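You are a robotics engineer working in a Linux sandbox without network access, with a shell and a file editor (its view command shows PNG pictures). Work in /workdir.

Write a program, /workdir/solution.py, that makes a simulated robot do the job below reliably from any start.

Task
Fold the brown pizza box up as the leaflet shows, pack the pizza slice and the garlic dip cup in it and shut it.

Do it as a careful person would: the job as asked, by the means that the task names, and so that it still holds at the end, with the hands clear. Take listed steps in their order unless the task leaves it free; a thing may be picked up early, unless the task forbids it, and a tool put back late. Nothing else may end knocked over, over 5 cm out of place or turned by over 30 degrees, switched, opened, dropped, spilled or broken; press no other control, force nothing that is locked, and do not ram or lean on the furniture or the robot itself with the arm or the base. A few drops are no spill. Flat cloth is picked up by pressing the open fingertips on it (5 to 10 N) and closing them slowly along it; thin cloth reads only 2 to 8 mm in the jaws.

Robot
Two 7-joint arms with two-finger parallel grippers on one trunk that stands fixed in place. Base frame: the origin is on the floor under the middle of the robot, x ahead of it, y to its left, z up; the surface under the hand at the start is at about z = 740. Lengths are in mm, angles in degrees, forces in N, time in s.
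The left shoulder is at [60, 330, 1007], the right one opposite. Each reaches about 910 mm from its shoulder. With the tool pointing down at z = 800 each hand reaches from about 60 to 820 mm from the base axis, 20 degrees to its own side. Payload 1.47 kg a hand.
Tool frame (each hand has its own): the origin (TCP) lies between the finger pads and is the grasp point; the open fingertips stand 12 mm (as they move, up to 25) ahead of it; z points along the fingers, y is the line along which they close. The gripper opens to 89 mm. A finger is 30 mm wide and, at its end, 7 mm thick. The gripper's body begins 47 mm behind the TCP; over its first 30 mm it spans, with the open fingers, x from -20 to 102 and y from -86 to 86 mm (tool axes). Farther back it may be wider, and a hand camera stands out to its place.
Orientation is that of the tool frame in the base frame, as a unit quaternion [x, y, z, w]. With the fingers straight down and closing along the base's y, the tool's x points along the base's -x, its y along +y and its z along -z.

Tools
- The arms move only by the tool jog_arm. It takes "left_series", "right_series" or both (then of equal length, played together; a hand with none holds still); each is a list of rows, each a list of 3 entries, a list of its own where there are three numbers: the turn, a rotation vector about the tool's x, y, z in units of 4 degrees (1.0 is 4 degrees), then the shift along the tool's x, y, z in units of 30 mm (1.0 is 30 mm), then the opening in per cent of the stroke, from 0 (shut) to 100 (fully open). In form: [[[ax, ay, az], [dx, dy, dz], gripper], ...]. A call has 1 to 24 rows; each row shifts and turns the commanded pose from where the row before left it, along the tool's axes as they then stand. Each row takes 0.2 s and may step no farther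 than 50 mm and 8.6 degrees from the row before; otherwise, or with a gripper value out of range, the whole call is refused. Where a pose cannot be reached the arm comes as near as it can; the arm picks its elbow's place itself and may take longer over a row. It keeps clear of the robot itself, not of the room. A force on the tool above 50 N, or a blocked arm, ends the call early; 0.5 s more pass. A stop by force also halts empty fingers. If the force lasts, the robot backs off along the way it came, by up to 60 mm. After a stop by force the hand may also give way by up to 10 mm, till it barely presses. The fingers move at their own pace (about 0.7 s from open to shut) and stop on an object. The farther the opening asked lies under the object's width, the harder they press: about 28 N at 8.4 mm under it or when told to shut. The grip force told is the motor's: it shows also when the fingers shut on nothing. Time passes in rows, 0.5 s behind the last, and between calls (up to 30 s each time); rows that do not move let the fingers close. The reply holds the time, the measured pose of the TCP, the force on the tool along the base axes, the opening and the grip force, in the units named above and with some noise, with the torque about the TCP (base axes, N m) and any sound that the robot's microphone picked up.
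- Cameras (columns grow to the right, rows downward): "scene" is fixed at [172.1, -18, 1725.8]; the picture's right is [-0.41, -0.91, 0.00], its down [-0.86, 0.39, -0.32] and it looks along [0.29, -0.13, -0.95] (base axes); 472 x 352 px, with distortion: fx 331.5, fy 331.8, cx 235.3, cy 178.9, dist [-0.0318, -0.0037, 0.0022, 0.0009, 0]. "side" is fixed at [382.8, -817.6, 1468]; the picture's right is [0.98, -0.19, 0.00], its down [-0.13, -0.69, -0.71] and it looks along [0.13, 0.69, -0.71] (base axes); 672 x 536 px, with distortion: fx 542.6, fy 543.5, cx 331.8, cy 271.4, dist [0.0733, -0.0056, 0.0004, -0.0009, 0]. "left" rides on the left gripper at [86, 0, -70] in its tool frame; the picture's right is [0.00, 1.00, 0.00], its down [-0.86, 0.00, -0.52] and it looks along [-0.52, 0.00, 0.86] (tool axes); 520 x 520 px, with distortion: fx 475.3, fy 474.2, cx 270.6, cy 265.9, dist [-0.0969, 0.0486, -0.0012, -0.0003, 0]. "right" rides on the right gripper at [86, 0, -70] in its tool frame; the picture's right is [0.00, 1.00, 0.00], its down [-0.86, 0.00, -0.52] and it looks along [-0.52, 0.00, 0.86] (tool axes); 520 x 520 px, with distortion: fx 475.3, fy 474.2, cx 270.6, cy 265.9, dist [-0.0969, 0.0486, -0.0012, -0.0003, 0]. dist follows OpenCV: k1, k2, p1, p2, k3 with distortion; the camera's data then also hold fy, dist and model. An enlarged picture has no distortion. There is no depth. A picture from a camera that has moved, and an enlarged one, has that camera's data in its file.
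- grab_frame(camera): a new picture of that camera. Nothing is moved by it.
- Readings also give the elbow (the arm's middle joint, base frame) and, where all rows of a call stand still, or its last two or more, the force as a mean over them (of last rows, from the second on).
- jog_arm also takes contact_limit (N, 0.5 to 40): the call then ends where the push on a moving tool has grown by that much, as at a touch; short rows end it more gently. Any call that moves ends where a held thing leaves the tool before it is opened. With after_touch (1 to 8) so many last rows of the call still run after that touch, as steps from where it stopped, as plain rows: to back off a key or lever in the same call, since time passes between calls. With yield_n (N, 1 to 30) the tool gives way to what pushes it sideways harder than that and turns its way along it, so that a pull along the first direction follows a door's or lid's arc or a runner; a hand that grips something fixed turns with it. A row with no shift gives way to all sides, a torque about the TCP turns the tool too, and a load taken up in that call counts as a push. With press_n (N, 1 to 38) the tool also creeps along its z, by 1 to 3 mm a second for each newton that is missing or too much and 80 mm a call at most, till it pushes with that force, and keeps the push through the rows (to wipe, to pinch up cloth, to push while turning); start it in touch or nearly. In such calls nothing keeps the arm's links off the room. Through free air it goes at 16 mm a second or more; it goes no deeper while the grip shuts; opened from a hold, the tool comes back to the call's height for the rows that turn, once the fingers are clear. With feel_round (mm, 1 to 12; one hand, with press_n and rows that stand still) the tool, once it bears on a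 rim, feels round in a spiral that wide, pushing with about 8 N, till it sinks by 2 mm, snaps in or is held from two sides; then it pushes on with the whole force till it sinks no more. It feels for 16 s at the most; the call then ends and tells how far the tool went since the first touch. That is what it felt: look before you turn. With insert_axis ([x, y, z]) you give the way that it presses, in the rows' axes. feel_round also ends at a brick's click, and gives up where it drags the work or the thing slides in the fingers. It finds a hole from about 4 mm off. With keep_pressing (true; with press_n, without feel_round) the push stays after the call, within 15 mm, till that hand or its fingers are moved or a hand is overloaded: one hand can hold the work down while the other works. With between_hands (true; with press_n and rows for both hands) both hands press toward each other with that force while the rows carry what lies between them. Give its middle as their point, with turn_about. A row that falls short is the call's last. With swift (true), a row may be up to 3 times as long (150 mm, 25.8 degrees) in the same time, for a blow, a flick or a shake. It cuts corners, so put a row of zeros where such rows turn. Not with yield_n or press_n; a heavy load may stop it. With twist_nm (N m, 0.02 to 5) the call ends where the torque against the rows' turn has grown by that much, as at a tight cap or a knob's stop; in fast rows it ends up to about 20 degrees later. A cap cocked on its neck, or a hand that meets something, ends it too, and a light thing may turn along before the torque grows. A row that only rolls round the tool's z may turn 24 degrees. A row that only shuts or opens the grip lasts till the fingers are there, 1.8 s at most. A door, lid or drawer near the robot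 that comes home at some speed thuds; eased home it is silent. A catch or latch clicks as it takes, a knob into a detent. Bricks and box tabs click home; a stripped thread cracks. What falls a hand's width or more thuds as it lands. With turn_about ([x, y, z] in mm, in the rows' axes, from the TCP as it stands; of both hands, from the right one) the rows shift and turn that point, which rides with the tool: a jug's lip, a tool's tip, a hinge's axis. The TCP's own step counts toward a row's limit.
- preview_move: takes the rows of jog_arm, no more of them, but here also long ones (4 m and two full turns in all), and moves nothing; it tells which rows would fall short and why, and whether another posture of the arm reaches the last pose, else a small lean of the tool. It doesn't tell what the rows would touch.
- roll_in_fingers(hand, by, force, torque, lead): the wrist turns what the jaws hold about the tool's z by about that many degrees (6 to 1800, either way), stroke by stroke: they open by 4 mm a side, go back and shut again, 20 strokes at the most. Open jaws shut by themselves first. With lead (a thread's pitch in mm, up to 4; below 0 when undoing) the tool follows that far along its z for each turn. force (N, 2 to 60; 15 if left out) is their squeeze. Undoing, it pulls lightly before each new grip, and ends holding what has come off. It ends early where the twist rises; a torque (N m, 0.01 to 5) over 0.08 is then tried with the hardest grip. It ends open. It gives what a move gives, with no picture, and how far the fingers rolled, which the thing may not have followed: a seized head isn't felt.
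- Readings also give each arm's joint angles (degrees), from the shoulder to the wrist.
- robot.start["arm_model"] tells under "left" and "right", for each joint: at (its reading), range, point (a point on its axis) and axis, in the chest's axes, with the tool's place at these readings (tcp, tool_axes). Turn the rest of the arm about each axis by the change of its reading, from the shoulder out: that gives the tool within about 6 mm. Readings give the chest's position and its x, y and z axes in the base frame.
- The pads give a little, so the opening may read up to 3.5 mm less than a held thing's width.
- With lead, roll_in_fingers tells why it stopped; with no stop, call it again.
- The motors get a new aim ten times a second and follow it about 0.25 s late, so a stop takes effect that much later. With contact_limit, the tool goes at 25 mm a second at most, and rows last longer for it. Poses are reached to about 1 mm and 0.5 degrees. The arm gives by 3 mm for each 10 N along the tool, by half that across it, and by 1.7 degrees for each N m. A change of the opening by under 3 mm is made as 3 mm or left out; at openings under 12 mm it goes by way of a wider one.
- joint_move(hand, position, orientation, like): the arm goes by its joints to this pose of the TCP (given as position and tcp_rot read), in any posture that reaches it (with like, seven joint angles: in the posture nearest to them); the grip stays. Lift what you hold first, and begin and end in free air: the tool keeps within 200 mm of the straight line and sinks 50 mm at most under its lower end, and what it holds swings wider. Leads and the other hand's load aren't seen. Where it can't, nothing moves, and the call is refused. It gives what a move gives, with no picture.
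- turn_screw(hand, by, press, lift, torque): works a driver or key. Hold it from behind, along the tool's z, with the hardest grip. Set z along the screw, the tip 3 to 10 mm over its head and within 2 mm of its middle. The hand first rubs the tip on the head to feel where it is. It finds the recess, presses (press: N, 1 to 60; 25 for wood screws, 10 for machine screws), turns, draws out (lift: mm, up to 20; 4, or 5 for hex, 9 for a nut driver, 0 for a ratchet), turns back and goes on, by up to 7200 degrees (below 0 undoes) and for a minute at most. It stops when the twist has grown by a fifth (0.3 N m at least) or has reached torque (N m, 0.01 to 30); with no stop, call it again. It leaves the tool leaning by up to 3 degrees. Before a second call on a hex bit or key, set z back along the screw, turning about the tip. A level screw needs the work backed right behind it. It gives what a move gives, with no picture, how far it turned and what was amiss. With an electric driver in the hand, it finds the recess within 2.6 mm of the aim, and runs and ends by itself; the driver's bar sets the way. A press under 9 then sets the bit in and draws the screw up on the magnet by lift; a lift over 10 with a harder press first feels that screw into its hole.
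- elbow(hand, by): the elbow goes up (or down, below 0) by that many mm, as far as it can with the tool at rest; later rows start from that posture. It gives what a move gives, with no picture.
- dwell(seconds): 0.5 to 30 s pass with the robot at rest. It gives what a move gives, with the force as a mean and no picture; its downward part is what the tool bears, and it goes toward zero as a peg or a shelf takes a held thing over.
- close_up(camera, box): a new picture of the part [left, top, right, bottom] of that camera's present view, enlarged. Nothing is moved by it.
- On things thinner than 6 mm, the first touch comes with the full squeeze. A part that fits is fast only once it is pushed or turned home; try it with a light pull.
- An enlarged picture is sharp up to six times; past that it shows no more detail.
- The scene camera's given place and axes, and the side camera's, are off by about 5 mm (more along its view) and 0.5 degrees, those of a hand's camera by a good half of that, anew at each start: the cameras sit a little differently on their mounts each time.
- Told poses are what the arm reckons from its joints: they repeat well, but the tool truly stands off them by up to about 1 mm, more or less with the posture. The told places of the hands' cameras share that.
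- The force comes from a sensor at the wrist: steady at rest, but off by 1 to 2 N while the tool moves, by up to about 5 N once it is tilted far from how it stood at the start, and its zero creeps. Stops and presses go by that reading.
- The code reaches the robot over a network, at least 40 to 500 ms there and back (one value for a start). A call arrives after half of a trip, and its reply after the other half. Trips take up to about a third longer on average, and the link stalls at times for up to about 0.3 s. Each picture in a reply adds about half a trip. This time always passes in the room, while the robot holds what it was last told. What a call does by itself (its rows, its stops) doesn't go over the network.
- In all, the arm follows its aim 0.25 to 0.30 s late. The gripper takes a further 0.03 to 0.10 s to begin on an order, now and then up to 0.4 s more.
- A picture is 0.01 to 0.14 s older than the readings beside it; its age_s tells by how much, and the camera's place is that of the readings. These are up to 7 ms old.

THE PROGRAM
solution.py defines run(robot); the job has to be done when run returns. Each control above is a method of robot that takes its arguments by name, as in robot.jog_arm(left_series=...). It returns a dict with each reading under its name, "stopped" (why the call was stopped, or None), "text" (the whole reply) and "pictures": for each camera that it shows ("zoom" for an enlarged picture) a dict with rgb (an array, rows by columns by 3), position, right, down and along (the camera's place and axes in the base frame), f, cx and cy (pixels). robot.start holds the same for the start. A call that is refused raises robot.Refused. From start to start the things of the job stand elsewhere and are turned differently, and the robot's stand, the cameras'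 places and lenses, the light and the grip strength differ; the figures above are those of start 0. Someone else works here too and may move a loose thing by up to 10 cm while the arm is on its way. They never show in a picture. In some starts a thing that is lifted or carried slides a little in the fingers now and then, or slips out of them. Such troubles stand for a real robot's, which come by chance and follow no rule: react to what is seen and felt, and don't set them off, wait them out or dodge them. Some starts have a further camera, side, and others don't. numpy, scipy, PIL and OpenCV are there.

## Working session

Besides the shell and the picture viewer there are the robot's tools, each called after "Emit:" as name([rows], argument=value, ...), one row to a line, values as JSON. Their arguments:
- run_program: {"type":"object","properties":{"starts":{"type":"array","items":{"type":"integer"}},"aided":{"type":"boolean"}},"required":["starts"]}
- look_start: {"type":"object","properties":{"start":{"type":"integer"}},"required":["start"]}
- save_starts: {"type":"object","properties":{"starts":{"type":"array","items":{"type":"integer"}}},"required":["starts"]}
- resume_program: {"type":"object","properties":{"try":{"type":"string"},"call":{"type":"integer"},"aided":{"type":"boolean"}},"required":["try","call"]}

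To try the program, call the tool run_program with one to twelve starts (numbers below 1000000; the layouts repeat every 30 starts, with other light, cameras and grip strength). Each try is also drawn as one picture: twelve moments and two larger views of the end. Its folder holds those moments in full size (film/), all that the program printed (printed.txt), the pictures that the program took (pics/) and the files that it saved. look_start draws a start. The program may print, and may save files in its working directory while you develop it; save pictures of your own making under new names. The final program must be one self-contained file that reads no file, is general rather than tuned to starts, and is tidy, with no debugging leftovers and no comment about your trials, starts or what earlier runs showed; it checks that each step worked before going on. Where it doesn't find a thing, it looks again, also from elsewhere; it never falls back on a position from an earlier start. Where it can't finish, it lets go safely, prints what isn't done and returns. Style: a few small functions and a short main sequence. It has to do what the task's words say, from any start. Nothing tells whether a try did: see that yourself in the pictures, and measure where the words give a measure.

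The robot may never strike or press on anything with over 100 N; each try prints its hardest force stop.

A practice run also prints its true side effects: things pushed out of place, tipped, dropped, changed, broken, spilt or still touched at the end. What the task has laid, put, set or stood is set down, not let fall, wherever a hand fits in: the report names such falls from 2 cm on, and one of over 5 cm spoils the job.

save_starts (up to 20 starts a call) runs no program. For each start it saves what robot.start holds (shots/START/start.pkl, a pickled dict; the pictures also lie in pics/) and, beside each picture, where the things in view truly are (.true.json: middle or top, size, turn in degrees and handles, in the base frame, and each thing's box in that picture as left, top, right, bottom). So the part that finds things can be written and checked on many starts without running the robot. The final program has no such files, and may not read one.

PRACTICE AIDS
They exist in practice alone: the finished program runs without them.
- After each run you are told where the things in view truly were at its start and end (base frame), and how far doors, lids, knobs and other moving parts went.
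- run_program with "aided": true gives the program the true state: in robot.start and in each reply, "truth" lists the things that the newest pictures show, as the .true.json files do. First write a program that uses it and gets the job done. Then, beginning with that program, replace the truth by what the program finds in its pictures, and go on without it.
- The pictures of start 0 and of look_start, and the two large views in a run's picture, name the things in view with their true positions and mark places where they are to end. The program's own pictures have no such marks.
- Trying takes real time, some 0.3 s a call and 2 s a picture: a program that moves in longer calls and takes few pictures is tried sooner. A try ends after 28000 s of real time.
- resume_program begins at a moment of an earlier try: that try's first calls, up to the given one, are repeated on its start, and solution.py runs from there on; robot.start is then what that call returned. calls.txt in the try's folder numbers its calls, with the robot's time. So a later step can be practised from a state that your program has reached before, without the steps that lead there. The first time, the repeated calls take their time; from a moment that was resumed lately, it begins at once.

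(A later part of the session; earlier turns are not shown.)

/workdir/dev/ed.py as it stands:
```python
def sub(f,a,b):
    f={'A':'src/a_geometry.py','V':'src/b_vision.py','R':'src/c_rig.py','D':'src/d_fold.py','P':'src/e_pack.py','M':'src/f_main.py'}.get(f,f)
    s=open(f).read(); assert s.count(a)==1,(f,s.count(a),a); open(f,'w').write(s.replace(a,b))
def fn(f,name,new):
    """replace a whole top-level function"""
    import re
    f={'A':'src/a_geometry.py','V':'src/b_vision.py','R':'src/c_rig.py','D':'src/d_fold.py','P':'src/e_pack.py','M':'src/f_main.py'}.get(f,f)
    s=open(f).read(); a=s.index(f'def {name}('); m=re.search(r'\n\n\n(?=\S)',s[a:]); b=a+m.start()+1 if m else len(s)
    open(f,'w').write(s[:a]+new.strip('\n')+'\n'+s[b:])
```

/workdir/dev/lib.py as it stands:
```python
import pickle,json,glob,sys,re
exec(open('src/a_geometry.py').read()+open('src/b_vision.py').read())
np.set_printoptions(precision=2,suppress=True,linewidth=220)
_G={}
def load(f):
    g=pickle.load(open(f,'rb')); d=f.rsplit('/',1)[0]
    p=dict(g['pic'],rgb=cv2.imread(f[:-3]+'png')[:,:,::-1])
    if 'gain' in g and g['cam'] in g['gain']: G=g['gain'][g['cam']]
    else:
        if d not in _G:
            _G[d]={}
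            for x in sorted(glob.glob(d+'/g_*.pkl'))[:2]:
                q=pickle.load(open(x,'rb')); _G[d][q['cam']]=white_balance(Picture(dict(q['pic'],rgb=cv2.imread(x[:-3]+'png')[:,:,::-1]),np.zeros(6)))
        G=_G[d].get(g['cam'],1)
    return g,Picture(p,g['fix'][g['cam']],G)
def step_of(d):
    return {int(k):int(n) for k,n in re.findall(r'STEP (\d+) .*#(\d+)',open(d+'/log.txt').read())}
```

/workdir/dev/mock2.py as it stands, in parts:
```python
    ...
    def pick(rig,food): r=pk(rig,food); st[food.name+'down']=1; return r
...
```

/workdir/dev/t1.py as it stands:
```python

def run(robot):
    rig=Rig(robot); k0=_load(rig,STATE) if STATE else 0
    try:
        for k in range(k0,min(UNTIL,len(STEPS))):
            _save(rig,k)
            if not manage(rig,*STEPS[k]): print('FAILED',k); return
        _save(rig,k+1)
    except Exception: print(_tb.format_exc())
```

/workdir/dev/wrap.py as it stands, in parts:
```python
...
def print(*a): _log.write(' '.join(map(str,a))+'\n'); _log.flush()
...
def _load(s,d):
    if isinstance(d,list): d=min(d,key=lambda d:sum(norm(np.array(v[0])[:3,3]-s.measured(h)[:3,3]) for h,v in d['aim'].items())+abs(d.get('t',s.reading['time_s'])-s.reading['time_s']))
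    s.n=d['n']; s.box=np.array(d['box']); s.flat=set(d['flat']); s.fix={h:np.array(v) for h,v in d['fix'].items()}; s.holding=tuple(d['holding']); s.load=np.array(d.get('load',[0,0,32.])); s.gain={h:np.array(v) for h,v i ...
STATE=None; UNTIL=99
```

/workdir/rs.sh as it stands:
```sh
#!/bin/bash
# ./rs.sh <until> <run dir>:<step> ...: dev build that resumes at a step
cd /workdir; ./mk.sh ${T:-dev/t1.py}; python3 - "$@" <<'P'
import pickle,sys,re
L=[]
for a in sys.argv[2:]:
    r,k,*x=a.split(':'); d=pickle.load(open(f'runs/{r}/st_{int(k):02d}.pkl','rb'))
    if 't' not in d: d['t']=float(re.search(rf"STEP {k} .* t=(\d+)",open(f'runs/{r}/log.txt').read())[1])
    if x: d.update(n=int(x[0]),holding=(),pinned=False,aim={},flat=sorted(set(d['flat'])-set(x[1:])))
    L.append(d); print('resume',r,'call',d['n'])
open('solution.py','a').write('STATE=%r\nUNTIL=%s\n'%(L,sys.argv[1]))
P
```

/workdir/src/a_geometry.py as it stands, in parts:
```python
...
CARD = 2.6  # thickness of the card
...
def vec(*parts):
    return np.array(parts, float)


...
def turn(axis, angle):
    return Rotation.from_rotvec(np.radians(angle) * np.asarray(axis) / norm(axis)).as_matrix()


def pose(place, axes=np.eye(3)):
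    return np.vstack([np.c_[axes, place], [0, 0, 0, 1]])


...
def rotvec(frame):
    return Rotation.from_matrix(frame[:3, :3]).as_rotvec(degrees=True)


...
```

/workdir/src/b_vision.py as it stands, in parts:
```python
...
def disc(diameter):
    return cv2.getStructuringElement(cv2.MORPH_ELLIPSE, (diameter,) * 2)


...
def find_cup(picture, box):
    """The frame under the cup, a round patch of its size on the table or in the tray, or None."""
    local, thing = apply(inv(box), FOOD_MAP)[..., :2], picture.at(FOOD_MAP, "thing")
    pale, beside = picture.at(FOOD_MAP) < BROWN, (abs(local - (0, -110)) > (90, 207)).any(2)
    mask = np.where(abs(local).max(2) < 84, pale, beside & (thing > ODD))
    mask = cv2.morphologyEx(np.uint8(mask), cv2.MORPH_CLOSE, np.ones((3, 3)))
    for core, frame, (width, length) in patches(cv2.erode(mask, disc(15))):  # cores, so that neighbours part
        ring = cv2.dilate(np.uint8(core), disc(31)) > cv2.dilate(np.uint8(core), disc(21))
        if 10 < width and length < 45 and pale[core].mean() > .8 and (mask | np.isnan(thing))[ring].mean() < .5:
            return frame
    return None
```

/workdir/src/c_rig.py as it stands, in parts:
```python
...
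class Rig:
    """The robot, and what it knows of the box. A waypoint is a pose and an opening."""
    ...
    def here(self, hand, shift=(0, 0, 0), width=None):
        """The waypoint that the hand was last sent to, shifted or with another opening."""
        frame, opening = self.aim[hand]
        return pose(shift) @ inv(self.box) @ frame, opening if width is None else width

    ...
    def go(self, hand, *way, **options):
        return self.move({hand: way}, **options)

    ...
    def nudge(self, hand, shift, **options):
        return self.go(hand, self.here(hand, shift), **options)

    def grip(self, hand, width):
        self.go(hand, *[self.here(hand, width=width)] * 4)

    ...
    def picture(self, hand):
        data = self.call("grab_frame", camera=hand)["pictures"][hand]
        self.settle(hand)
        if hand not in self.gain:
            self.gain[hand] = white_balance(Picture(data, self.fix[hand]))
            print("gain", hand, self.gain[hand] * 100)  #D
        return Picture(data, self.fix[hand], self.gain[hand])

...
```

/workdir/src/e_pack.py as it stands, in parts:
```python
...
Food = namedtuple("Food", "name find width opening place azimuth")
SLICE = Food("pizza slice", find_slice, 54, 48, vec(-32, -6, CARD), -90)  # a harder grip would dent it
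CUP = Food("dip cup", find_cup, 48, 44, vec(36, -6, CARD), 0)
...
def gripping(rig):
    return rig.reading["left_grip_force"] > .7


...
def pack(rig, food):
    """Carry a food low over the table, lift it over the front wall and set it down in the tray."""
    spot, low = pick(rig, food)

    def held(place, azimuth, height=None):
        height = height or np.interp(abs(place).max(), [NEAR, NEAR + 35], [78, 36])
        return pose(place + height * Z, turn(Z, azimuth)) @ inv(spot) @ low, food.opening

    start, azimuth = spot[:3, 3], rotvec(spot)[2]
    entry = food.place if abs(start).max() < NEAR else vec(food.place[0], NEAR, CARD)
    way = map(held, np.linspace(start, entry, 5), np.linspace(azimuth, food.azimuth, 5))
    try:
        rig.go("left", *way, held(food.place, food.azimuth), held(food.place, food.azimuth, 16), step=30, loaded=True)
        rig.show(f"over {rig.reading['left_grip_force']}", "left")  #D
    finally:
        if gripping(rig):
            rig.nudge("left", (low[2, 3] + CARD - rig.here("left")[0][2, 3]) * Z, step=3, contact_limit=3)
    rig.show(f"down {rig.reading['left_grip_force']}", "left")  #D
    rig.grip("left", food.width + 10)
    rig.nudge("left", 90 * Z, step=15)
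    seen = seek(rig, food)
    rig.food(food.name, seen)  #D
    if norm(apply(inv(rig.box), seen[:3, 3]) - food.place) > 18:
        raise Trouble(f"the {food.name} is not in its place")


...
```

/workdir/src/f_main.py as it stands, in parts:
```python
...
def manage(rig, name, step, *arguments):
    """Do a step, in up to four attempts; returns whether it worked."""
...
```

View /workdir/pics/m.png

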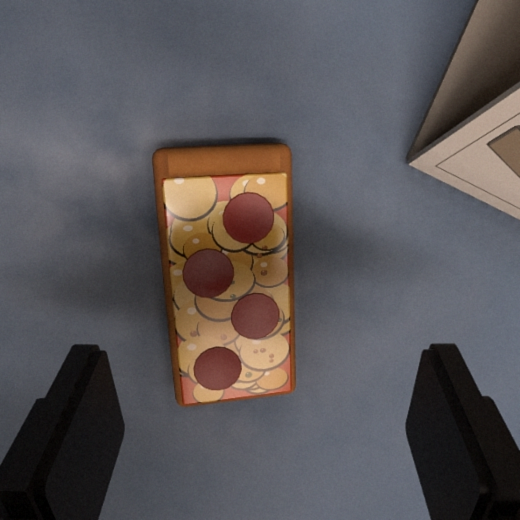

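```bash
cd /workdir; cat > /tmp/e.py <<'E'
exec(open('dev/ed.py').read())
sub('V','''        ring = cv2.dilate(np.uint8(core), disc(31)) > cv2.dilate(np.uint8(core), disc(21))
        if 10 < width and length < 45 and pale[core].mean() > .8 and (mask | np.isnan(thing))[ring].mean() < .5:
            return frame
''','''        near, far = (cv2.dilate(np.uint8(core), disc(diameter)) > 0 for diameter in (21, 31))
        whole, alone = np.isnan(thing[near]).mean() < .06, mask[far & ~near].mean() < .4
        if 10 < width and length < 45 and pale[core].mean() > .8 and whole and alone:
            return frame
''')
sub('P','54, 48, vec','54, 47, vec'); sub('P','> .7\n','> .6\n')
sub('P','''    finally:
        if gripping(rig):
            rig.nudge("left", (low[2, 3] + CARD - rig.here("left")[0][2, 3]) * Z, step=3, contact_limit=3)
''','''    except Trouble:
        if not gripping(rig):  # what is still held is set down where it is
            raise
    rig.nudge("left", (low[2, 3] + CARD - rig.here("left")[0][2, 3]) * Z, step=3, contact_limit=3)
''')
E
python3 /tmp/e.py; python3 dev/fc4.py 2>/dev/null | grep cup; python3 dev/fc2.py | grep cup
cat > dev/t5.py <<'E'

def drop(rig,food,x,y,az=None):
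    spot,low=pick(rig,food); az=food.azimuth if az is None else az
    H=lambda p,a:(pose(p+78*Z,turn(Z,a))@inv(spot)@low,food.opening)
    rig.go('left',H(spot[:3,3],rotvec(spot)[2]),H(vec(x,y,CARD),az),step=30)
    rig.grip('left',food.width+14); rig.nudge('left',60*Z); rig.picture('left'); print('DROPPED',x,y); rig.food(food.name,None)
def run(robot):
    rig=Rig(robot); _load(rig,STATE)
    try:
        for food,cases in CASES:
            for c in cases:
                drop(rig,food,*c)
                if not manage(rig,'pack',pack,food): print('FAILED'); return
    except Exception: print(_tb.format_exc())
CASES=[(SLICE,[(-32,20),(-32,150),(-32,120),(-32,60),(-32,100),(-32,80),(-32,42),(-32,138)]),(CUP,[(36,50),(36,122),(36,70),(36,108)])]
E
T=dev/t5.py ./rs.sh 17 083_start107:15
```

```text
('dip cup', 'cut') 161 [0. 0. 0.] [0. 0. 0.] 
('dip cup', 'ok') 94 [2.14 2.05 0.  ] [8.51 6.15 0.  ] 
('dip cup', 'okcut') 5 [1.84 2.15 0.  ] [3.1  4.93 0.  ] 
('dip cup', 'table', 'high', 'ok') 50 [0.77 0.67 0.  ] [1.98 3.15 0.  ] 077_start36/g_337
('dip cup', 'table', 'low', 'cut') 43 [0. 0. 0.] [0. 0. 0.] 074_start0/g_420
('dip cup', 'table', 'low', 'miss') 1 [0. 0. 0.] [0. 0. 0.] ['083_start109/g_388']
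('dip cup', 'table', 'low', 'ok') 21 [0.61 0.57 0.  ] [1.37 1.27 0.  ] 074_start20/g_416
('dip cup', 'table', 'low', 'okcut') 1 [0.57 0.82 0.  ] [0.57 0.82 0.  ] 077_start31/g_391
('dip cup', 'table', 'near', 'cut') 88 [0. 0. 0.] [0. 0. 0.] 074_start0/g_412
('dip cup', 'table', 'near', 'ok') 24 [0.44 0.57 0.  ] [1.54 1.27 0.  ] 077_start38/g_363
('dip cup', 'table', 'near', 'okcut') 2 [1.25 0.49 0.  ] [2.5  0.99 0.  ] 083_start44/g_386
('dip cup', 'tray', 'near', 'ok') 20 [0.88 0.63 0.  ] [1.41 1.84 0.  ] 077_start36/g_375
resume 083_start107 call 355
```

Emit:
resume_program(try="083_start107", call=355, aided=true)

```text
start 107: the program ran to its end; ended at 966 s after 165 calls; force stops 0; side effects: pizza slice was dropped, not set down; pizza slice was let fall 8 cm into its place; picture: runs/089_start107/film.png
truly, at the start (base frame, mm): brown pizza box middle [489.0, -157.0, 741.0], turned -169.0 degrees; pizza slice middle [537.0, 212.0, 750.0], turned -137.0 degrees; brown pizza box inside top [489.0, -159.0, 743.0], turned -169.0 degrees; garlic dip cup middle [374.0, 197.0, 752.0], turned 44.0 degrees; brown pizza box left back ear middle [620.0, -248.0, 741.0], turned to 0.0 degrees (shut 90.0, open 0.0); pizza box leaflet middle [788.0, -136.0, 873.0], turned -89.0 degrees; brown pizza box back wall middle [512.0, -271.0, 741.0], turned to -0.0 degrees (shut 90.0, open 0.0); brown pizza box left lid wing middle [633.0, -362.0, 741.0], turned to 0.0 degrees (shut 90.0, open 0.0); brown pizza box left side middle [597.0, -135.0, 741.0], turned to 0.0 degrees (shut 90.0, open 0.0); brown pizza box lid middle [534.0, -379.0, 741.0], turned to 0.0 degrees (shut 90.0, open 0.0); brown pizza box right back ear middle [403.0, -292.0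, 741.0], turned to 0.0 degrees (shut 90.0, open 0.0); brown pizza box right lid wing middle [435.0, -402.0, 741.0], turned to 0.0 degrees (shut 90.0, open 0.0); brown pizza box left front ear middle [574.0, -20.0, 741.0], turned to -0.0 degrees (shut 90.0, open 0.0); brown pizza box lid flap middle [555.0, -483.0, 741.0], turned to 0.0 degrees (shut 90.0, open 0.0); brown pizza box right side middle [380.0, -179.0, 741.0], turned to 0.0 degrees (shut 90.0, open 0.0); brown pizza box front wall middle [466.0, -44.0, 741.0], turned to -0.0 degrees (shut 90.0, open 0.0)
truly, at the end (base frame, mm): brown pizza box middle [467.0, -124.0, 741.0], turned -177.0 degrees; pizza slice middle [431.0, -4.0, 781.0], turned -177.0 degrees; brown pizza box inside top [467.0, -125.0, 743.0], turned -177.0 degrees; garlic dip cup middle [374.0, 197.0, 752.0], turned 44.0 degrees; brown pizza box wall top middle [463.0, -35.0, 790.0], turned to 80.7 degrees (shut 90.0, open 0.0); brown pizza box front wall middle [463.0, -32.0, 766.0], turned to 89.5 degrees (shut 90.0, open 0.0); brown pizza box inner wall middle [463.0, -39.0, 767.0], turned to 98.4 degrees (shut 90.0, open 0.0); brown pizza box left front ear middle [520.0, -32.0, 766.0], turned to 89.6 degrees (shut 90.0, open 0.0); brown pizza box right side middle [381.0, -128.0, 766.0], turned to 90.9 degrees (shut 90.0, open 0.0); brown pizza box left side middle [554.0, -119.0, 766.0], turned to 89.3 degrees (shut 90.0, open 0.0); brown pizza box right back ear middle [412.0, -216.0, 765.0], turned to 87.1 degrees (shut 90.0, open 0.0); brown pizza box left back ear middle [531.0, -211.0, 766.0], turned to 85.0 degrees (shut 90.0, open 0.0); brown pizza box back wall middle [472.0, -236.0, 754.0], turned to 31.4 degrees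 (shut 90.0, open 0.0); brown pizza box right lid wing middle [396.0, -328.0, 828.0], turned to 93.4 degrees (shut 90.0, open 0.0); brown pizza box lid middle [477.0, -331.0, 810.0], turned to -1.1 degrees (shut 90.0, open 0.0); brown pizza box lid flap middle [481.0, -402.0, 873.0], turned to 68.3 degrees (shut 90.0, open 0.0)
truly, parts that move: brown pizza box left back ear turns from 90 (shut) to 0 (open) degrees: 0 at the start, 0 to 85 on the way, 85 at the end; brown pizza box back wall turns from 90 (shut) to 0 (open) degrees: -0 at the start, -0 to 31.4 on the way, 31.4 at the end; brown pizza box left lid wing turns from 90 (shut) to 0 (open) degrees: 0 at the start, 0 to 94.4 on the way, 94.4 at the end; brown pizza box left side turns from 90 (shut) to 0 (open) degrees: 0 at the start, 0 to 89.3 on the way, 89.3 at the end; brown pizza box lid turns from 90 (shut) to 0 (open) degrees: 0 at the start, -1.1 to 0 on the way, -1.1 at the end; brown pizza box right back ear turns from 90 (shut) to 0 (open) degrees: 0 at the start, 0 to 87.1 on the way, 87.1 at the end; brown pizza box right lid wing turns from 90 (shut) to 0 (open) degrees: 0 at the start, 0 to 93.4 on the way, 93.4 at the end; brown pizza box left front ear turns from 90 (shut) to 0 (open) degrees: -0 at the start, -0 to 89.6 on the way, 89.6 at the end
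```

```bash
cd /workdir; for d in $(ls -d runs/* | tail -1); do echo == $d; sed 's/ | .*//; s/ e\[[^]]*\]//' $d/log.txt | grep -v '^over\|^survey' | cut -c1-120; done
```

```text
== runs/089_start107
locate 56  #357 t=705 box[-0.3 -0.5] yaw-0.3
food #363 pizza slice  true(box)[ 82.8 329.5  10. ] yaw131 tilt0 err[-2.5  3.5] 0.0
food #365 pizza slice  true(box)[ 82.8 329.5  10. ] yaw131 tilt0 err[-1.  2.] 0.0
grip 2.3   L p[ 81.  333.8  27. ] F[-0.1 -0.3  1.5] g47.6
DROPPED -32 20
food #372 pizza slice - true(box)[-31.7  15.7  13. ] yaw90 tilt0
locate 56  #374 t=734 box[-0.4 -1. ] yaw-0.3
food #376 pizza slice  true(box)[-31.8  15.2  13. ] yaw90 tilt0 err[-0.1  5. ] 0.9
food #378 pizza slice  true(box)[-31.8  15.2  13. ] yaw90 tilt0 err[-0.1  4.1] 0.9
grip 2.6   L p[-31.6  20.5  28. ] F[-0.  -0.1  2.3] g47.9
down 2.0   L p[-31.2  -6.3  30. ] F[-0.  -0.5 -0.4] g47.9
locate 56  #387 t=756 box[-0.6 -0.6] yaw-0.3
food #387 pizza slice  true(box)[-31.1 -11.4  13. ] yaw90 tilt0 err[-0.  5.] 0.9
locate 56  #389 t=758 box[-0.6 -0.6] yaw-0.3
food #391 pizza slice  true(box)[-31.  -11.4  13. ] yaw90 tilt0 err[-0.1  6. ] 0.9
food #393 pizza slice  true(box)[-31.  -11.4  13. ] yaw90 tilt0 err[-0.  4.] 0.7
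grip 3.0   L p[-31.1  -6.3  27.5] F[ 0.2 -1.   3.2] g47.6
DROPPED -32 150
food #400 pizza slice - true(box)[-30.8 145.7  10. ] yaw91 tilt0
locate 40  #402 t=778 box[-0.5  0.1] yaw0.5
food #408 pizza slice  true(box)[-30.1 148.5  10. ] yaw90 tilt0 err[-0.1  5. ] 0.0
food #410 pizza slice  true(box)[-30.1 148.5  10. ] yaw90 tilt0 err[-0.  2.] -0.1
grip 3.2   L p[-29.7 153.6  26.6] F[-0.7  0.3  3. ] g47.6
down 2.3   L p[-31.4  -6.1  29.3] F[-0.4 -0.1  1.2] g47.6
locate 56  #419 t=810 box[-0.3  0.3] yaw0.4
food #419 pizza slice  true(box)[-30.9 -11.3  13. ] yaw90 tilt0 err[-0.   5.1] 2.4
locate 56  #421 t=812 box[-0.5  0. ] yaw0.4
food #423 pizza slice  true(box)[-31.  -11.6  13. ] yaw90 tilt0 err[-0.  5.] -0.1
food #425 pizza slice  true(box)[-31.  -11.6  13. ] yaw90 tilt0 err[-0.  5.] -0.1
grip 2.8   L p[-30.8  -7.6  28.4] F[ 0.6 -0.6  2.5] g47.6
DROPPED -32 120
food #432 pizza slice - true(box)[-31.1 120.6  41. ] yaw90 tilt37
locate 36  #434 t=831 box[-0.7 -0.7] yaw0.5
food #440 pizza slice  true(box)[-31.4 120.8  41. ] yaw90 tilt37 err[0.1 8.1] -0.1
food #442 pizza slice  true(box)[-31.4 120.8  41. ] yaw90 tilt37 err[-1.2  6.9] -5.9
food #444 pizza slice - true(box)[-31.4 120.8  41. ] yaw90 tilt37
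pack: the pizza slice has moved
TROUBLE    #444 t=845 box[-0.7 -0.7] yaw0.5
locate 36  #458 t=871 box[-0.6 -0.9] yaw0.5
food #464 pizza slice  true(box)[-31.3 120.6  41. ] yaw90 tilt37 err[0. 7.] -3.0
food #466 pizza slice  true(box)[-31.3 120.6  41. ] yaw90 tilt37 err[0. 7.] -3.0
food #468 pizza slice - true(box)[-31.3 120.6  41. ] yaw90 tilt37
pack: the pizza slice has moved
TROUBLE    #468 t=885 box[-0.6 -0.9] yaw0.5
locate 36  #482 t=908 box[-0.5 -0.9] yaw0.4
food #488 pizza slice  true(box)[-31.1 120.6  41. ] yaw90 tilt37 err[0. 7.] -3.0
food #490 pizza slice  true(box)[-31.1 120.6  41. ] yaw90 tilt37 err[0. 6.] -3.0
food #492 pizza slice - true(box)[-31.1 120.6  41. ] yaw90 tilt37
pack: the pizza slice has moved
TROUBLE    #492 t=922 box[-0.5 -0.9] yaw0.4
locate 36  #506 t=945 box[-0.7 -0.8] yaw0.5
food #512 pizza slice  true(box)[-31.3 120.6  41. ] yaw90 tilt37 err[0. 7.] -3.0
food #514 pizza slice  true(box)[-31.3 120.6  41. ] yaw90 tilt37 err[0. 8.] -3.0
food #516 pizza slice - true(box)[-31.3 120.6  41. ] yaw90 tilt37
pack: the pizza slice has moved
TROUBLE    #516 t=958 box[-0.7 -0.8] yaw0.5
FAILED
```

```bash
cd /workdir; ls; wc -l src/*; cat mk.sh; cat rs.sh
```

```text
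__pycache__
dev
l7.sh
lg.sh
mg.sh
mk.sh
pics
rs.sh
runs
sh.sh
shots
solution.py
src
start0
summ.py
tr.sh
  123 src/a_geometry.py
  199 src/b_vision.py
  308 src/c_rig.py
  272 src/d_fold.py
  175 src/e_pack.py
   58 src/f_main.py
 1135 total
#!/bin/bash
# ./mk.sh [file with a dev run()]  -> dev build;  ./mk.sh final -> tidy build
cd /workdir
if [ "$1" = final ]; then cat src/[a-z]_*.py | grep -v '#D$' > solution.py
else { cat src/[a-z]_*.py dev/wrap.py; python3 -c "
import pickle;print('MODEL=',pickle.load(open('shots/0/start.pkl','rb'))['arm_model'])"; [ -n "$1" ] && cat "$1"; } > solution.py; fi
python3 -m py_compile solution.py
#!/bin/bash
# ./rs.sh <until> <run dir>:<step> ...: dev build that resumes at a step
cd /workdir; ./mk.sh ${T:-dev/t1.py}; python3 - "$@" <<'P'
import pickle,sys,re
L=[]
for a in sys.argv[2:]:
    r,k,*x=a.split(':'); d=pickle.load(open(f'runs/{r}/st_{int(k):02d}.pkl','rb'))
    if 't' not in d: d['t']=float(re.search(rf"STEP {k} .* t=(\d+)",open(f'runs/{r}/log.txt').read())[1])
    if x: d.update(n=int(x[0]),holding=(),pinned=False,aim={},flat=sorted(set(d['flat'])-set(x[1:])))
    L.append(d); print('resume',r,'call',d['n'])
open('solution.py','a').write('STATE=%r\nUNTIL=%s\n'%(L,sys.argv[1]))
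P
```

```bash
cd /workdir; cat src/e_pack.py src/f_main.py
```

```text
# ---------------------------------------------------------------- packing and shutting

# How each food is found and held, where it goes in the box, and which way the hand then faces.
Food = namedtuple("Food", "name find width opening place azimuth")
SLICE = Food("pizza slice", find_slice, 54, 47, vec(-32, -6, CARD), -90)  # a harder grip would dent it
CUP = Food("dip cup", find_cup, 48, 44, vec(36, -6, CARD), 0)
SHOULDER = vec(60, 330, TABLE)  # the spot under the left one, in the base frame
NEAR = 165  # food whose middle is this near that of the tray, along X and Y, may touch a wall


def heading(azimuth):
    return vec(*cos_sin(azimuth), 0)


def gripping(rig):
    return rig.reading["left_grip_force"] > .6


def seek(rig, food):
    """Look for a food in the tray, then over the table; returns its frame in the base frame."""
    spot = food.find(locate(rig, "left", OVER_TRAY), rig.box)
    for x, y in ((510, 0), (540, -130), (420, 110)):
        if spot is None:
            go_high(rig, "left", x, y)
            spot = food.find(rig.picture("left"), rig.box)
    if spot is None:
        raise Trouble(f"the {food.name} is not to be seen")
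    return spot


def approach(rig, food):
    """Look at a food from close above till it keeps still; returns its frame, with x toward the camera."""
    spot = seek(rig, food)
    for _ in range(5):
        place, away = apply(inv(rig.box), spot[:3, 3]), (spot[:3, 3] - SHOULDER) @ rig.box[:3, :3]
        outward = np.degrees(np.arctan2(away[1], away[0]))
        azimuth = outward - 20
        if food is SLICE:
            azimuth = outward + (rotvec(inv(rig.box) @ spot)[2] - outward + 140) % 180 - 140
        elif abs(place).max() < NEAR:  # the fingers go in alongside the nearest wall
            azimuth = -90 * (abs(place[1]) > abs(place[0]))
        side, lean = heading(np.clip(azimuth, outward - 50, outward + 30)), np.clip(norm(away) / 6 - 33, 5, LEVEL)
        rig.go("left", view(place + 260 * (Z + np.radians(LEVEL - lean) * side), side, lean))
        seen = food.find(rig.picture("left"), rig.box)
        rig.food(food.name, seen)  #D
        if seen is not None and norm((seen - spot)[:3, 3]) < 3:
            return pose(apply(inv(rig.box), seen[:3, 3]), turn(Z, azimuth))
        spot = seek(rig, food) if seen is None else seen
    raise Trouble(f"the {food.name} does not keep still")


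def pick(rig, food):
    """Grip a food from above; returns its frame and the hand's pose."""
    spot = approach(rig, food)
    place, width = spot[:3, 3], food.width + 18
    away = place - apply(inv(rig.box), SHOULDER)
    axes = turn(np.cross(away, Z), np.clip((norm(away) - 680) / 4, 0, 25)) @ facing(spot[:3, 0], 0)
    above = 5 + 15 * abs(axes[2, 0]) + food.width / 2 * abs(axes[2, 1])
    low = pose(place + above * Z - axes @ fingertip(axes, food.width), axes)
    rig.go("left", (pose(90 * Z) @ low, width), (pose(50 * Z) @ low, width))
    seen = food.find(rig.picture("left"), rig.box)
    rig.food(food.name, seen)  #D
    if seen is None or norm(apply(inv(rig.box), seen[:3, 3]) - place) > 14:
        raise Trouble(f"the {food.name} has moved")
    rig.ease("left", (low, width), step=3, limit=3)
    rig.grip("left", food.opening)
    rig.wait(.5)
    rig.show(f"grip {rig.reading['left_grip_force']}", "left")  #D
    if not gripping(rig):
        raise Trouble(f"the {food.name} is not between the fingers")
    return spot, low


def pack(rig, food):
    """Carry a food low over the table, lift it over the front wall and set it down in the tray."""
    spot, low = pick(rig, food)

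    def held(place, azimuth, height=None):
        height = height or np.interp(abs(place).max(), [NEAR, NEAR + 35], [78, 36])
        return pose(place + height * Z, turn(Z, azimuth)) @ inv(spot) @ low, food.opening

    start, azimuth = spot[:3, 3], rotvec(spot)[2]
    entry = food.place if abs(start).max() < NEAR else vec(food.place[0], NEAR, CARD)
    way = map(held, np.linspace(start, entry, 5), np.linspace(azimuth, food.azimuth, 5))
    try:
        rig.go("left", *way, held(food.place, food.azimuth), held(food.place, food.azimuth, 16), step=30, loaded=True)
        rig.show(f"over {rig.reading['left_grip_force']}", "left")  #D
    except Trouble:
        if not gripping(rig):  # what is still held is set down where it is
            raise
    rig.nudge("left", (low[2, 3] + CARD - rig.here("left")[0][2, 3]) * Z, step=3, contact_limit=3)
    rig.show(f"down {rig.reading['left_grip_force']}", "left")  #D
    rig.grip("left", food.width + 10)
    rig.nudge("left", 90 * Z, step=15)
    seen = seek(rig, food)
    rig.food(food.name, seen)  #D
    if norm(apply(inv(rig.box), seen[:3, 3]) - food.place) > 18:
        raise Trouble(f"the {food.name} is not in its place")


def along(angle):
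    """The way from the back hinge to the lid's end, when that is raised by angle."""
    c, s = cos_sin(angle)
    return vec(0, -c, s)


def on_lid(wall, lid, reach, flap=0, beyond=0):
    """A point on the outside, reach along the lid and beyond along the flap, at these fold angles."""
    return (vec(0, -91.5, CARD / 2) + WALL * along(wall) + reach * along(wall + lid)
            + beyond * along(wall + lid + flap) + CARD / 2 * along(wall + lid + flap - 90))


def shut(rig):
    """The right hand brings the lid over from behind; the left tucks the flap in and presses it home."""
    def behind(wall, lid, reach, off=0):
        axes, out = facing(Y, 60 - lid / 5), along(wall + lid - 90)
        return finger(on_lid(wall, lid, reach) + out * (off + 15 * abs(axes[:, 0] @ out)), axes, 50)

    def stop(y, z):
        return finger([0, y, z], facing(-Y, 50), 50, None, 1)

    def tuck(lid, flap, beyond=23, off=0):
        return finger(on_lid(90, lid, 172, flap, beyond) + off * along(lid + flap), facing(-Y, 30), 50, None, 1)

    def on_top(lid, above=0):
        return finger(on_lid(90, lid, 160) + above * Z, facing(-Y, 35), 50, None, -1)

    def lower(left, lid):
        jammed = rig.move({"left": [left], "right": [behind(90, lid, 50)]}, step=4, contact_limit=12)
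        rig.show(f"lower{lid}")  #D
        if jammed:
            raise Trouble("the lid jams")

    locate(rig, "left", OVER_TRAY)
    rig.move({"left": [stop(135, 110), stop(105, 42)],
              "right": [finger([0, -350, 220], facing(Y, 30), 50), finger([0, -340, 60], facing(Y, 60), 50)]})
    rig.ease("left", stop(94, 42), limit=6)
    rig.go("right", behind(25, 0, 150, 10))
    rig.go("right", *[behind(wall, 0, 150) for wall in range(30, 86, 5)], step=20)
    rig.show("90")  #D
    rig.go("right", behind(88, 0, 50), step=15)
    rig.go("right", *[behind(90, lid, 50) for lid in range(10, 71, 5)], step=4)
    rig.show("70")  #D
    rig.nudge("left", 30 * Y)
    rig.go("left", tuck(68, 55, off=30), tuck(68, 55, off=10))
    rig.go("left", *[tuck(70, flap) for flap in (70, 85, 100, 118)], step=4)
    rig.show("tuck")  #D
    for lid, flap, beyond in ((75, 116, 21), (79, 112, 18), (82, 110, 11), (84, 106, 6)):
        lower(tuck(lid, flap, beyond), lid + 4)
    rig.nudge("left", vec(0, 20, 8), step=5)
    rig.go("left", rig.here("left", vec(0, 10, 50)), on_top(81, 8))
    rig.show("out")  #D
    for lid in (86, 90):
        lower(on_top(lid), lid + 2)
    rig.go("left", on_top(95), step=4, contact_limit=8)
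    rig.nudge("left", -2 * Z)
    rig.wait(5)
    rig.show(f"top {rig.point('left', FINGERTIPS)[2]:.1f}")  #D
    if rig.point("left", FINGERTIPS)[2] > WALL + 3:
        raise Trouble("the lid does not go home")
    rig.nudge("left", 30 * Z, step=8)
    rig.nudge("right", 4 * Z)
    rig.nudge("right", vec(0, -20, 60))
    release(rig)
    rig.wait(10)
    locate(rig, "left", OVER_TRAY)
    rig.go("right", view(vec(0, -150, 250), Y, 65))
    gap = [[(x, 86, z) for x in range(-60, 61, 10)] for z in (WALL + 14, WALL + 18)]
    seen = rig.picture("right").at(apply(rig.box, gap))
    rig.state(f"end {seen.mean(1)}")  #D
    if (seen > BROWN).mean() > .5:
        raise Trouble("the lid stands open")
    release(rig)


# ---------------------------------------------------------------- the job

STEPS = [
    ("make room", make_room), ("calibrate the cameras", calibrate),
    ("near side wall", fold_side, -1), ("far side wall", fold_side, 1),
    ("near front ear", fold_ear, -1, 1), ("far front ear", fold_ear, 1, 1),
    ("front wall", raise_front_wall), ("inner wall", roll_front_wall), ("make room for the lid", make_room),
    ("near back ear", fold_ear, -1, -1), ("far back ear", fold_ear, 1, -1),
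    ("back wall", raise_back_wall),
    ("near wing", fold_wing, -1), ("far wing", fold_wing, 1), ("lid flap", fold_flap),
    ("pack the slice", pack, SLICE), ("pack the cup", pack, CUP), ("shut the lid", shut),
]


def back_off(rig):
    """Open the hands where they are and lift them clear, the one that pins the card last."""
    holder = rig.holding[:1]
    for hand in set(HANDS) - set(holder):
        rig.settle(hand)
        rig.grip(hand, min(rig.width(hand) + 20, STROKE))
        rig.nudge(hand, max(0, 200 - rig.here(hand)[0][2, 3]) * Z, step=10)
    let_go(rig, *holder)


def recover(rig):
    """Find the box afresh, and bring it back if it has been moved."""
    before = rig.box
    with suppress(Trouble):  # a raised lid hides the outline; the step then looks from near by
        survey(rig)
    if norm((rig.box - before)[:3, 3]) > 25 and "lid" in rig.flat:
        make_room(rig)


def manage(rig, name, step, *arguments):
    """Do a step, in up to four attempts; returns whether it worked."""
    for attempt in range(4):
        try:
            if attempt:
                recover(rig)
            step(rig, *arguments)
            return True
        except Trouble as trouble:
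            print(f"{name}: {trouble}")
            rig.state("TROUBLE")  #D
            with suppress(Trouble):
                back_off(rig)
    return False


def run(robot):
    rig = Rig(robot)
    for number, step in enumerate(STEPS):
        if not manage(rig, *step):
            print("Not done:", ", ".join(name for name, *_ in STEPS[number:]))
            return
    print("The box is folded, packed and shut.")
```

```bash
cd /workdir; cat src/b_vision.py
```

```text
# ---------------------------------------------------------------- seeing

TABLE_RGB = (105, 111, 120)  # the table's colour, to which each camera is balanced
BROWN, BLUE = .36, .14  # log(red / blue): card is above the first, the table under the second
RED = -.12  # log(green / other colours) is under this on the pepperoni
ODD = .18  # colours farther apart than this belong to different things
IDEAL = (450, -115)  # the place of the box, in the base frame, that suits the arms best
CELL = 4.0  # of the table's map, which is laid out in the base frame
MAP = np.stack(np.meshgrid(np.arange(120, 900, CELL), np.arange(-760, 560, CELL), [TABLE],
                           indexing="ij"), -1)[:, :, 0]
FOOD_MAP = cv2.resize(MAP, None, fx=2, fy=2) + 23 * Z  # finer, at the height of the food's tops


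class Picture:
    """A camera frame without its lens distortion; fix is the error of the camera's mount."""

    def __init__(self, data, fix, gain=1):
        self.lens = np.array([[data["f"], 0, data["cx"]],
                              [0, data.get("fy", data["f"]), data["cy"]], [0, 0, 1]])
        self.told = pose(data["position"], np.c_[data["right"], data["down"], data["along"]])
        self.fix = fix
        rgb = cv2.undistort(np.float32(data["rgb"]), self.lens, np.float32(data.get("dist", [0] * 5)))
        self.rgb = rgb = (cv2.GaussianBlur(rgb, (0, 0), .8) + 4) * np.float32(gain)
        dark = cv2.morphologyEx(np.uint8((rgb.max(2) < 45) & (np.ptp(rgb, 2) < 14)), cv2.MORPH_OPEN, np.ones((9, 9)))
        rgb[cv2.dilate(dark, np.ones((13, 13))) > 0] = np.nan  # the fingers and the picture's rim
        self.brown = np.log(rgb[..., 0] / rgb[..., 2])
        self.green = np.log(rgb[..., 1] / np.sqrt(rgb[..., 0] * rgb[..., 2]))
        table = (self.brown > -.5) & (self.brown < .05) & (abs(self.green) < .12)
        brown, green, light = (layer - (np.median(layer[table]) if table.any() else 0)
                               for layer in (self.brown, self.green, np.log(rgb.mean(2))))
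        self.odd = np.hypot(brown, green)  # how far a colour is from the table's
        self.thing = self.odd + np.maximum(0, light - .1) / 2  # counting glare too

    def camera(self):
        return self.told @ pose(self.fix[:3], Rotation.from_rotvec(self.fix[3:], degrees=True).as_matrix())

    def rays(self, points):
        """Directions, in the camera's axes, in which points of the base frame are seen."""
        seen = apply(inv(self.camera()), points)
        return seen / np.maximum(seen[..., 2:], 1e-3)

    def land(self, rays, height):
        """The points of the base frame at which rays come down to a height."""
        camera = self.camera()
        rays = rays @ camera[:3, :3].T
        return camera[:3, 3] + rays * ((height - camera[2, 3]) / rays[:, 2])[:, None]

    def at(self, points, layer="brown"):
        """A colour measure at a grid of points of the base frame; NaN where nothing is seen."""
        pixels = np.float32(self.rays(points) @ self.lens.T)
        return cv2.remap(getattr(self, layer), pixels[..., 0], pixels[..., 1], cv2.INTER_LINEAR,
                         borderValue=np.nan)


def white_balance(picture):
    """The gains that give the table, the bluest large thing in a view from high up, its usual colour."""
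    middle = MAP[40:160, 60:270]
    brown = picture.at(middle)
    table = abs(brown - np.nanpercentile(brown, 12)) < .12
    return TABLE_RGB / np.median(picture.at(middle, "rgb")[table], 0)


def find_edges(picture, box, flat, reach):
    """Where card meets table within reach of the outline: rays, outline points and normals."""
    points, normals, foot = outline(flat)
    eye = apply(inv(box), picture.camera()[:3, 3])
    outside = ((eye - points) * normals).sum(1)
    rim = foot & (outside < 0) & (points[:, 1] > -85) & ("slots" not in flat)
    points[:, 2] = np.where(rim, WALL + CARD, np.where(outside > 0, 0, CARD))
    steps = np.arange(-reach - 2.5, reach + 2.6, .25)
    profile = picture.at(apply(box, points[:, None] + steps[:, None] * normals[:, None]))
    mean = np.lib.stride_tricks.sliding_window_view(profile, 10, 1).mean(2)
    inner, outer = mean[:, :-11], mean[:, 11:]
    contrast = np.where((inner > BROWN) & (outer < BROWN - .1), inner - outer, 0)
    best = contrast.argmax(1)
    good = (contrast.max(1) > .3) & (best > 0) & (best < contrast.shape[1] - 1)
    good &= ~foot | rim | (outside > .15 * eye[2])
    found = points + steps[10 + best, None] * normals
    return picture.rays(apply(box, found[good])), points[good], normals[good]


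def fit_box(pictures, box, flat, reaches=(10, 4, 2), doubt=(20, 20, 5), fixes=()):
    """Lay the outline on the pictures; the mount errors named in fixes are worked out with it.

    doubt is how far off the given box frame may be: along X, along Y and about Z.
    Returns the box frame, and how many edge points fix it in its least certain direction.
    """
    start = box

    def gaps(guess):
        for fix, value in zip(fixes, guess[3:].reshape(-1, 6)):
            fix[:] = value
        back = inv(start @ pose([*guess[:2], 0], turn(Z, guess[2])))
        return np.concatenate([((apply(back, picture.land(rays, TABLE + points[:, 2])) - points) * normals).sum(1)
                               for picture, (rays, points, normals) in zip(pictures, edges)])

    def misfit(guess):
        gap = gaps(guess)
        return np.r_[gap / (1 + (4 * gap / reach) ** 2) ** .25 / 2, guess / spread]

    spread = np.r_[doubt, np.tile([2, 2, 2, .2, .2, .2], len(fixes))]
    guess = np.concatenate([np.zeros(3), *fixes])
    for reach in reaches:
        edges = [find_edges(picture, box, flat, reach) for picture in pictures]
        guess = least_squares(misfit, guess, x_scale=spread).x
        box = start @ pose([*guess[:2], 0], turn(Z, guess[2]))
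    agree = np.vstack([normals for _, _, normals in edges])[abs(gaps(guess)) < 1.5, :2]
    return box, np.linalg.eigvalsh(agree.T @ agree)[0]


def table_map(pictures, layer):
    """A colour measure over the table; where pictures differ, the one that sees the table counts."""
    return np.fmin.reduce([picture.at(MAP, layer) for picture in pictures])


def stencil(flat, yaw, grow=0):
    """The flat panels as a mask in map cells, with the box's origin in its middle."""
    mask = np.zeros((201, 201), np.uint8)
    for name in flat:
        for mirror in (1, -1):
            shape = np.multiply(PANELS[name], [mirror, 1]) @ turn(Z, yaw)[:2, :2].T
            cv2.fillPoly(mask, [np.int32(np.round(shape[:, ::-1] / CELL)) + 100], 1)
    return cv2.dilate(mask, disc(2 * grow + 1))


def find_box(brown, flat):
    """The box frame that best explains the table's map, or None."""
    card = np.float32(brown > BROWN) - np.float32(brown < BLUE)
    best, box = .9, None
    for yaw in range(-60, 61, 2):
        inside = stencil(flat, yaw)
        ring = stencil(flat, yaw, 6) - inside
        score = cv2.filter2D(card, -1, np.float32(inside / inside.sum() - ring / ring.sum()),
                             borderType=cv2.BORDER_CONSTANT)
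        if score.max() > best:
            best, box = score.max(), on_table(*MAP.reshape(-1, 3)[score.argmax(), :2], yaw)
    return box


def best_place(odd, box, flat):
    """A box frame that both arms reach well, on the table and clear of the things on it."""
    blue = np.uint8(odd < ODD)
    _, labels, stats, _ = cv2.connectedComponentsWithStats(cv2.morphologyEx(blue, cv2.MORPH_OPEN, np.ones((7, 7))))
    hull = cv2.convexHull(cv2.findNonZero(np.uint8(labels == 1 + stats[1:, cv2.CC_STAT_AREA].argmax())))
    table = cv2.fillConvexPoly(np.zeros_like(blue), hull, 1)
    local = apply(inv(box), MAP)
    own = cv2.remap(stencil(flat, 0, 3 if "slots" in flat else 8), np.float32(local[..., 1] / CELL + 100),
                    np.float32(local[..., 0] / CELL + 100), cv2.INTER_NEAREST)
    free = np.uint8(blue | own | np.isnan(odd) | (1 - table))
    free = cv2.morphologyEx(free, cv2.MORPH_CLOSE, np.ones((3, 3)))
    room = CELL * np.minimum(cv2.distanceTransform(free, cv2.DIST_L2, 5),
                             cv2.distanceTransform(table, cv2.DIST_L2, 5) + 5)
    cv2.imwrite(f"map_{len(flat)}.png", np.uint8(np.clip(np.hstack([np.nan_to_num(odd) * 300, room * 4]), 0, 255))[::-1])  #D
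    ground = np.vstack([outline(flat)[0][::3], [(x, y, 0) for x in (-60, 0, 60) for y in range(-300, 90, 30)]])
    places = np.array([(x, y) for x in range(380, 541, 10) for y in range(-300, 1, 10)])
    choices = []
    for yaw in (-10, -5, 0, 5, 10):
        cells = np.int32((places[:, None] + (ground @ turn(Z, yaw).T)[:, :2] - MAP[0, 0, :2]) / CELL + .5)
        clear = np.minimum(room[cells[..., 0], cells[..., 1]].min(1), 44)
        score = clear - abs(places - IDEAL) @ [.1, .05] - .6 * abs(yaw)
        choices.append((score.max(), *places[score.argmax()], yaw, clear[score.argmax()]))
    print("place", max(choices))  #D
    return on_table(*max(choices)[1:4])


def disc(diameter):
    return cv2.getStructuringElement(cv2.MORPH_ELLIPSE, (diameter,) * 2)


def patches(mask):
    """Each connected part of a mask over FOOD_MAP: its cells, its frame with x along it, and its sides."""
    count, labels = cv2.connectedComponents(mask)
    for cells in (labels == label for label in range(1, count)):
        middle, sides, yaw = cv2.minAreaRect(np.float32(FOOD_MAP[cells][:, :2]))
        yield cells, on_table(*middle, yaw + 90 * (sides[1] > sides[0])), sorted(sides)


def find_slice(picture, box):
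    """The frame under the slice, known by its rounds of pepperoni, or None."""
    rounds = cv2.morphologyEx(np.uint8(picture.at(FOOD_MAP, "green") < RED), cv2.MORPH_OPEN, disc(5))
    for _, frame, (width, length) in patches(cv2.dilate(rounds, disc(11))):
        if 44 < width < 66 and 82 < length < 115:
            return frame
    return None


def find_cup(picture, box):
    """The frame under the cup, a round patch of its size on the table or in the tray, or None."""
    local, thing = apply(inv(box), FOOD_MAP)[..., :2], picture.at(FOOD_MAP, "thing")
    pale, beside = picture.at(FOOD_MAP) < BROWN, (abs(local - (0, -110)) > (90, 207)).any(2)
    mask = np.where(abs(local).max(2) < 84, pale, beside & (thing > ODD))
    mask = cv2.morphologyEx(np.uint8(mask), cv2.MORPH_CLOSE, np.ones((3, 3)))
    for core, frame, (width, length) in patches(cv2.erode(mask, disc(15))):  # cores, so that neighbours part
        near, far = (cv2.dilate(np.uint8(core), disc(diameter)) > 0 for diameter in (21, 31))
        whole, alone = np.isnan(thing[near]).mean() < .06, mask[far & ~near].mean() < .4
        if 10 < width and length < 45 and pale[core].mean() > .8 and whole and alone:
            return frame
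    return None
```

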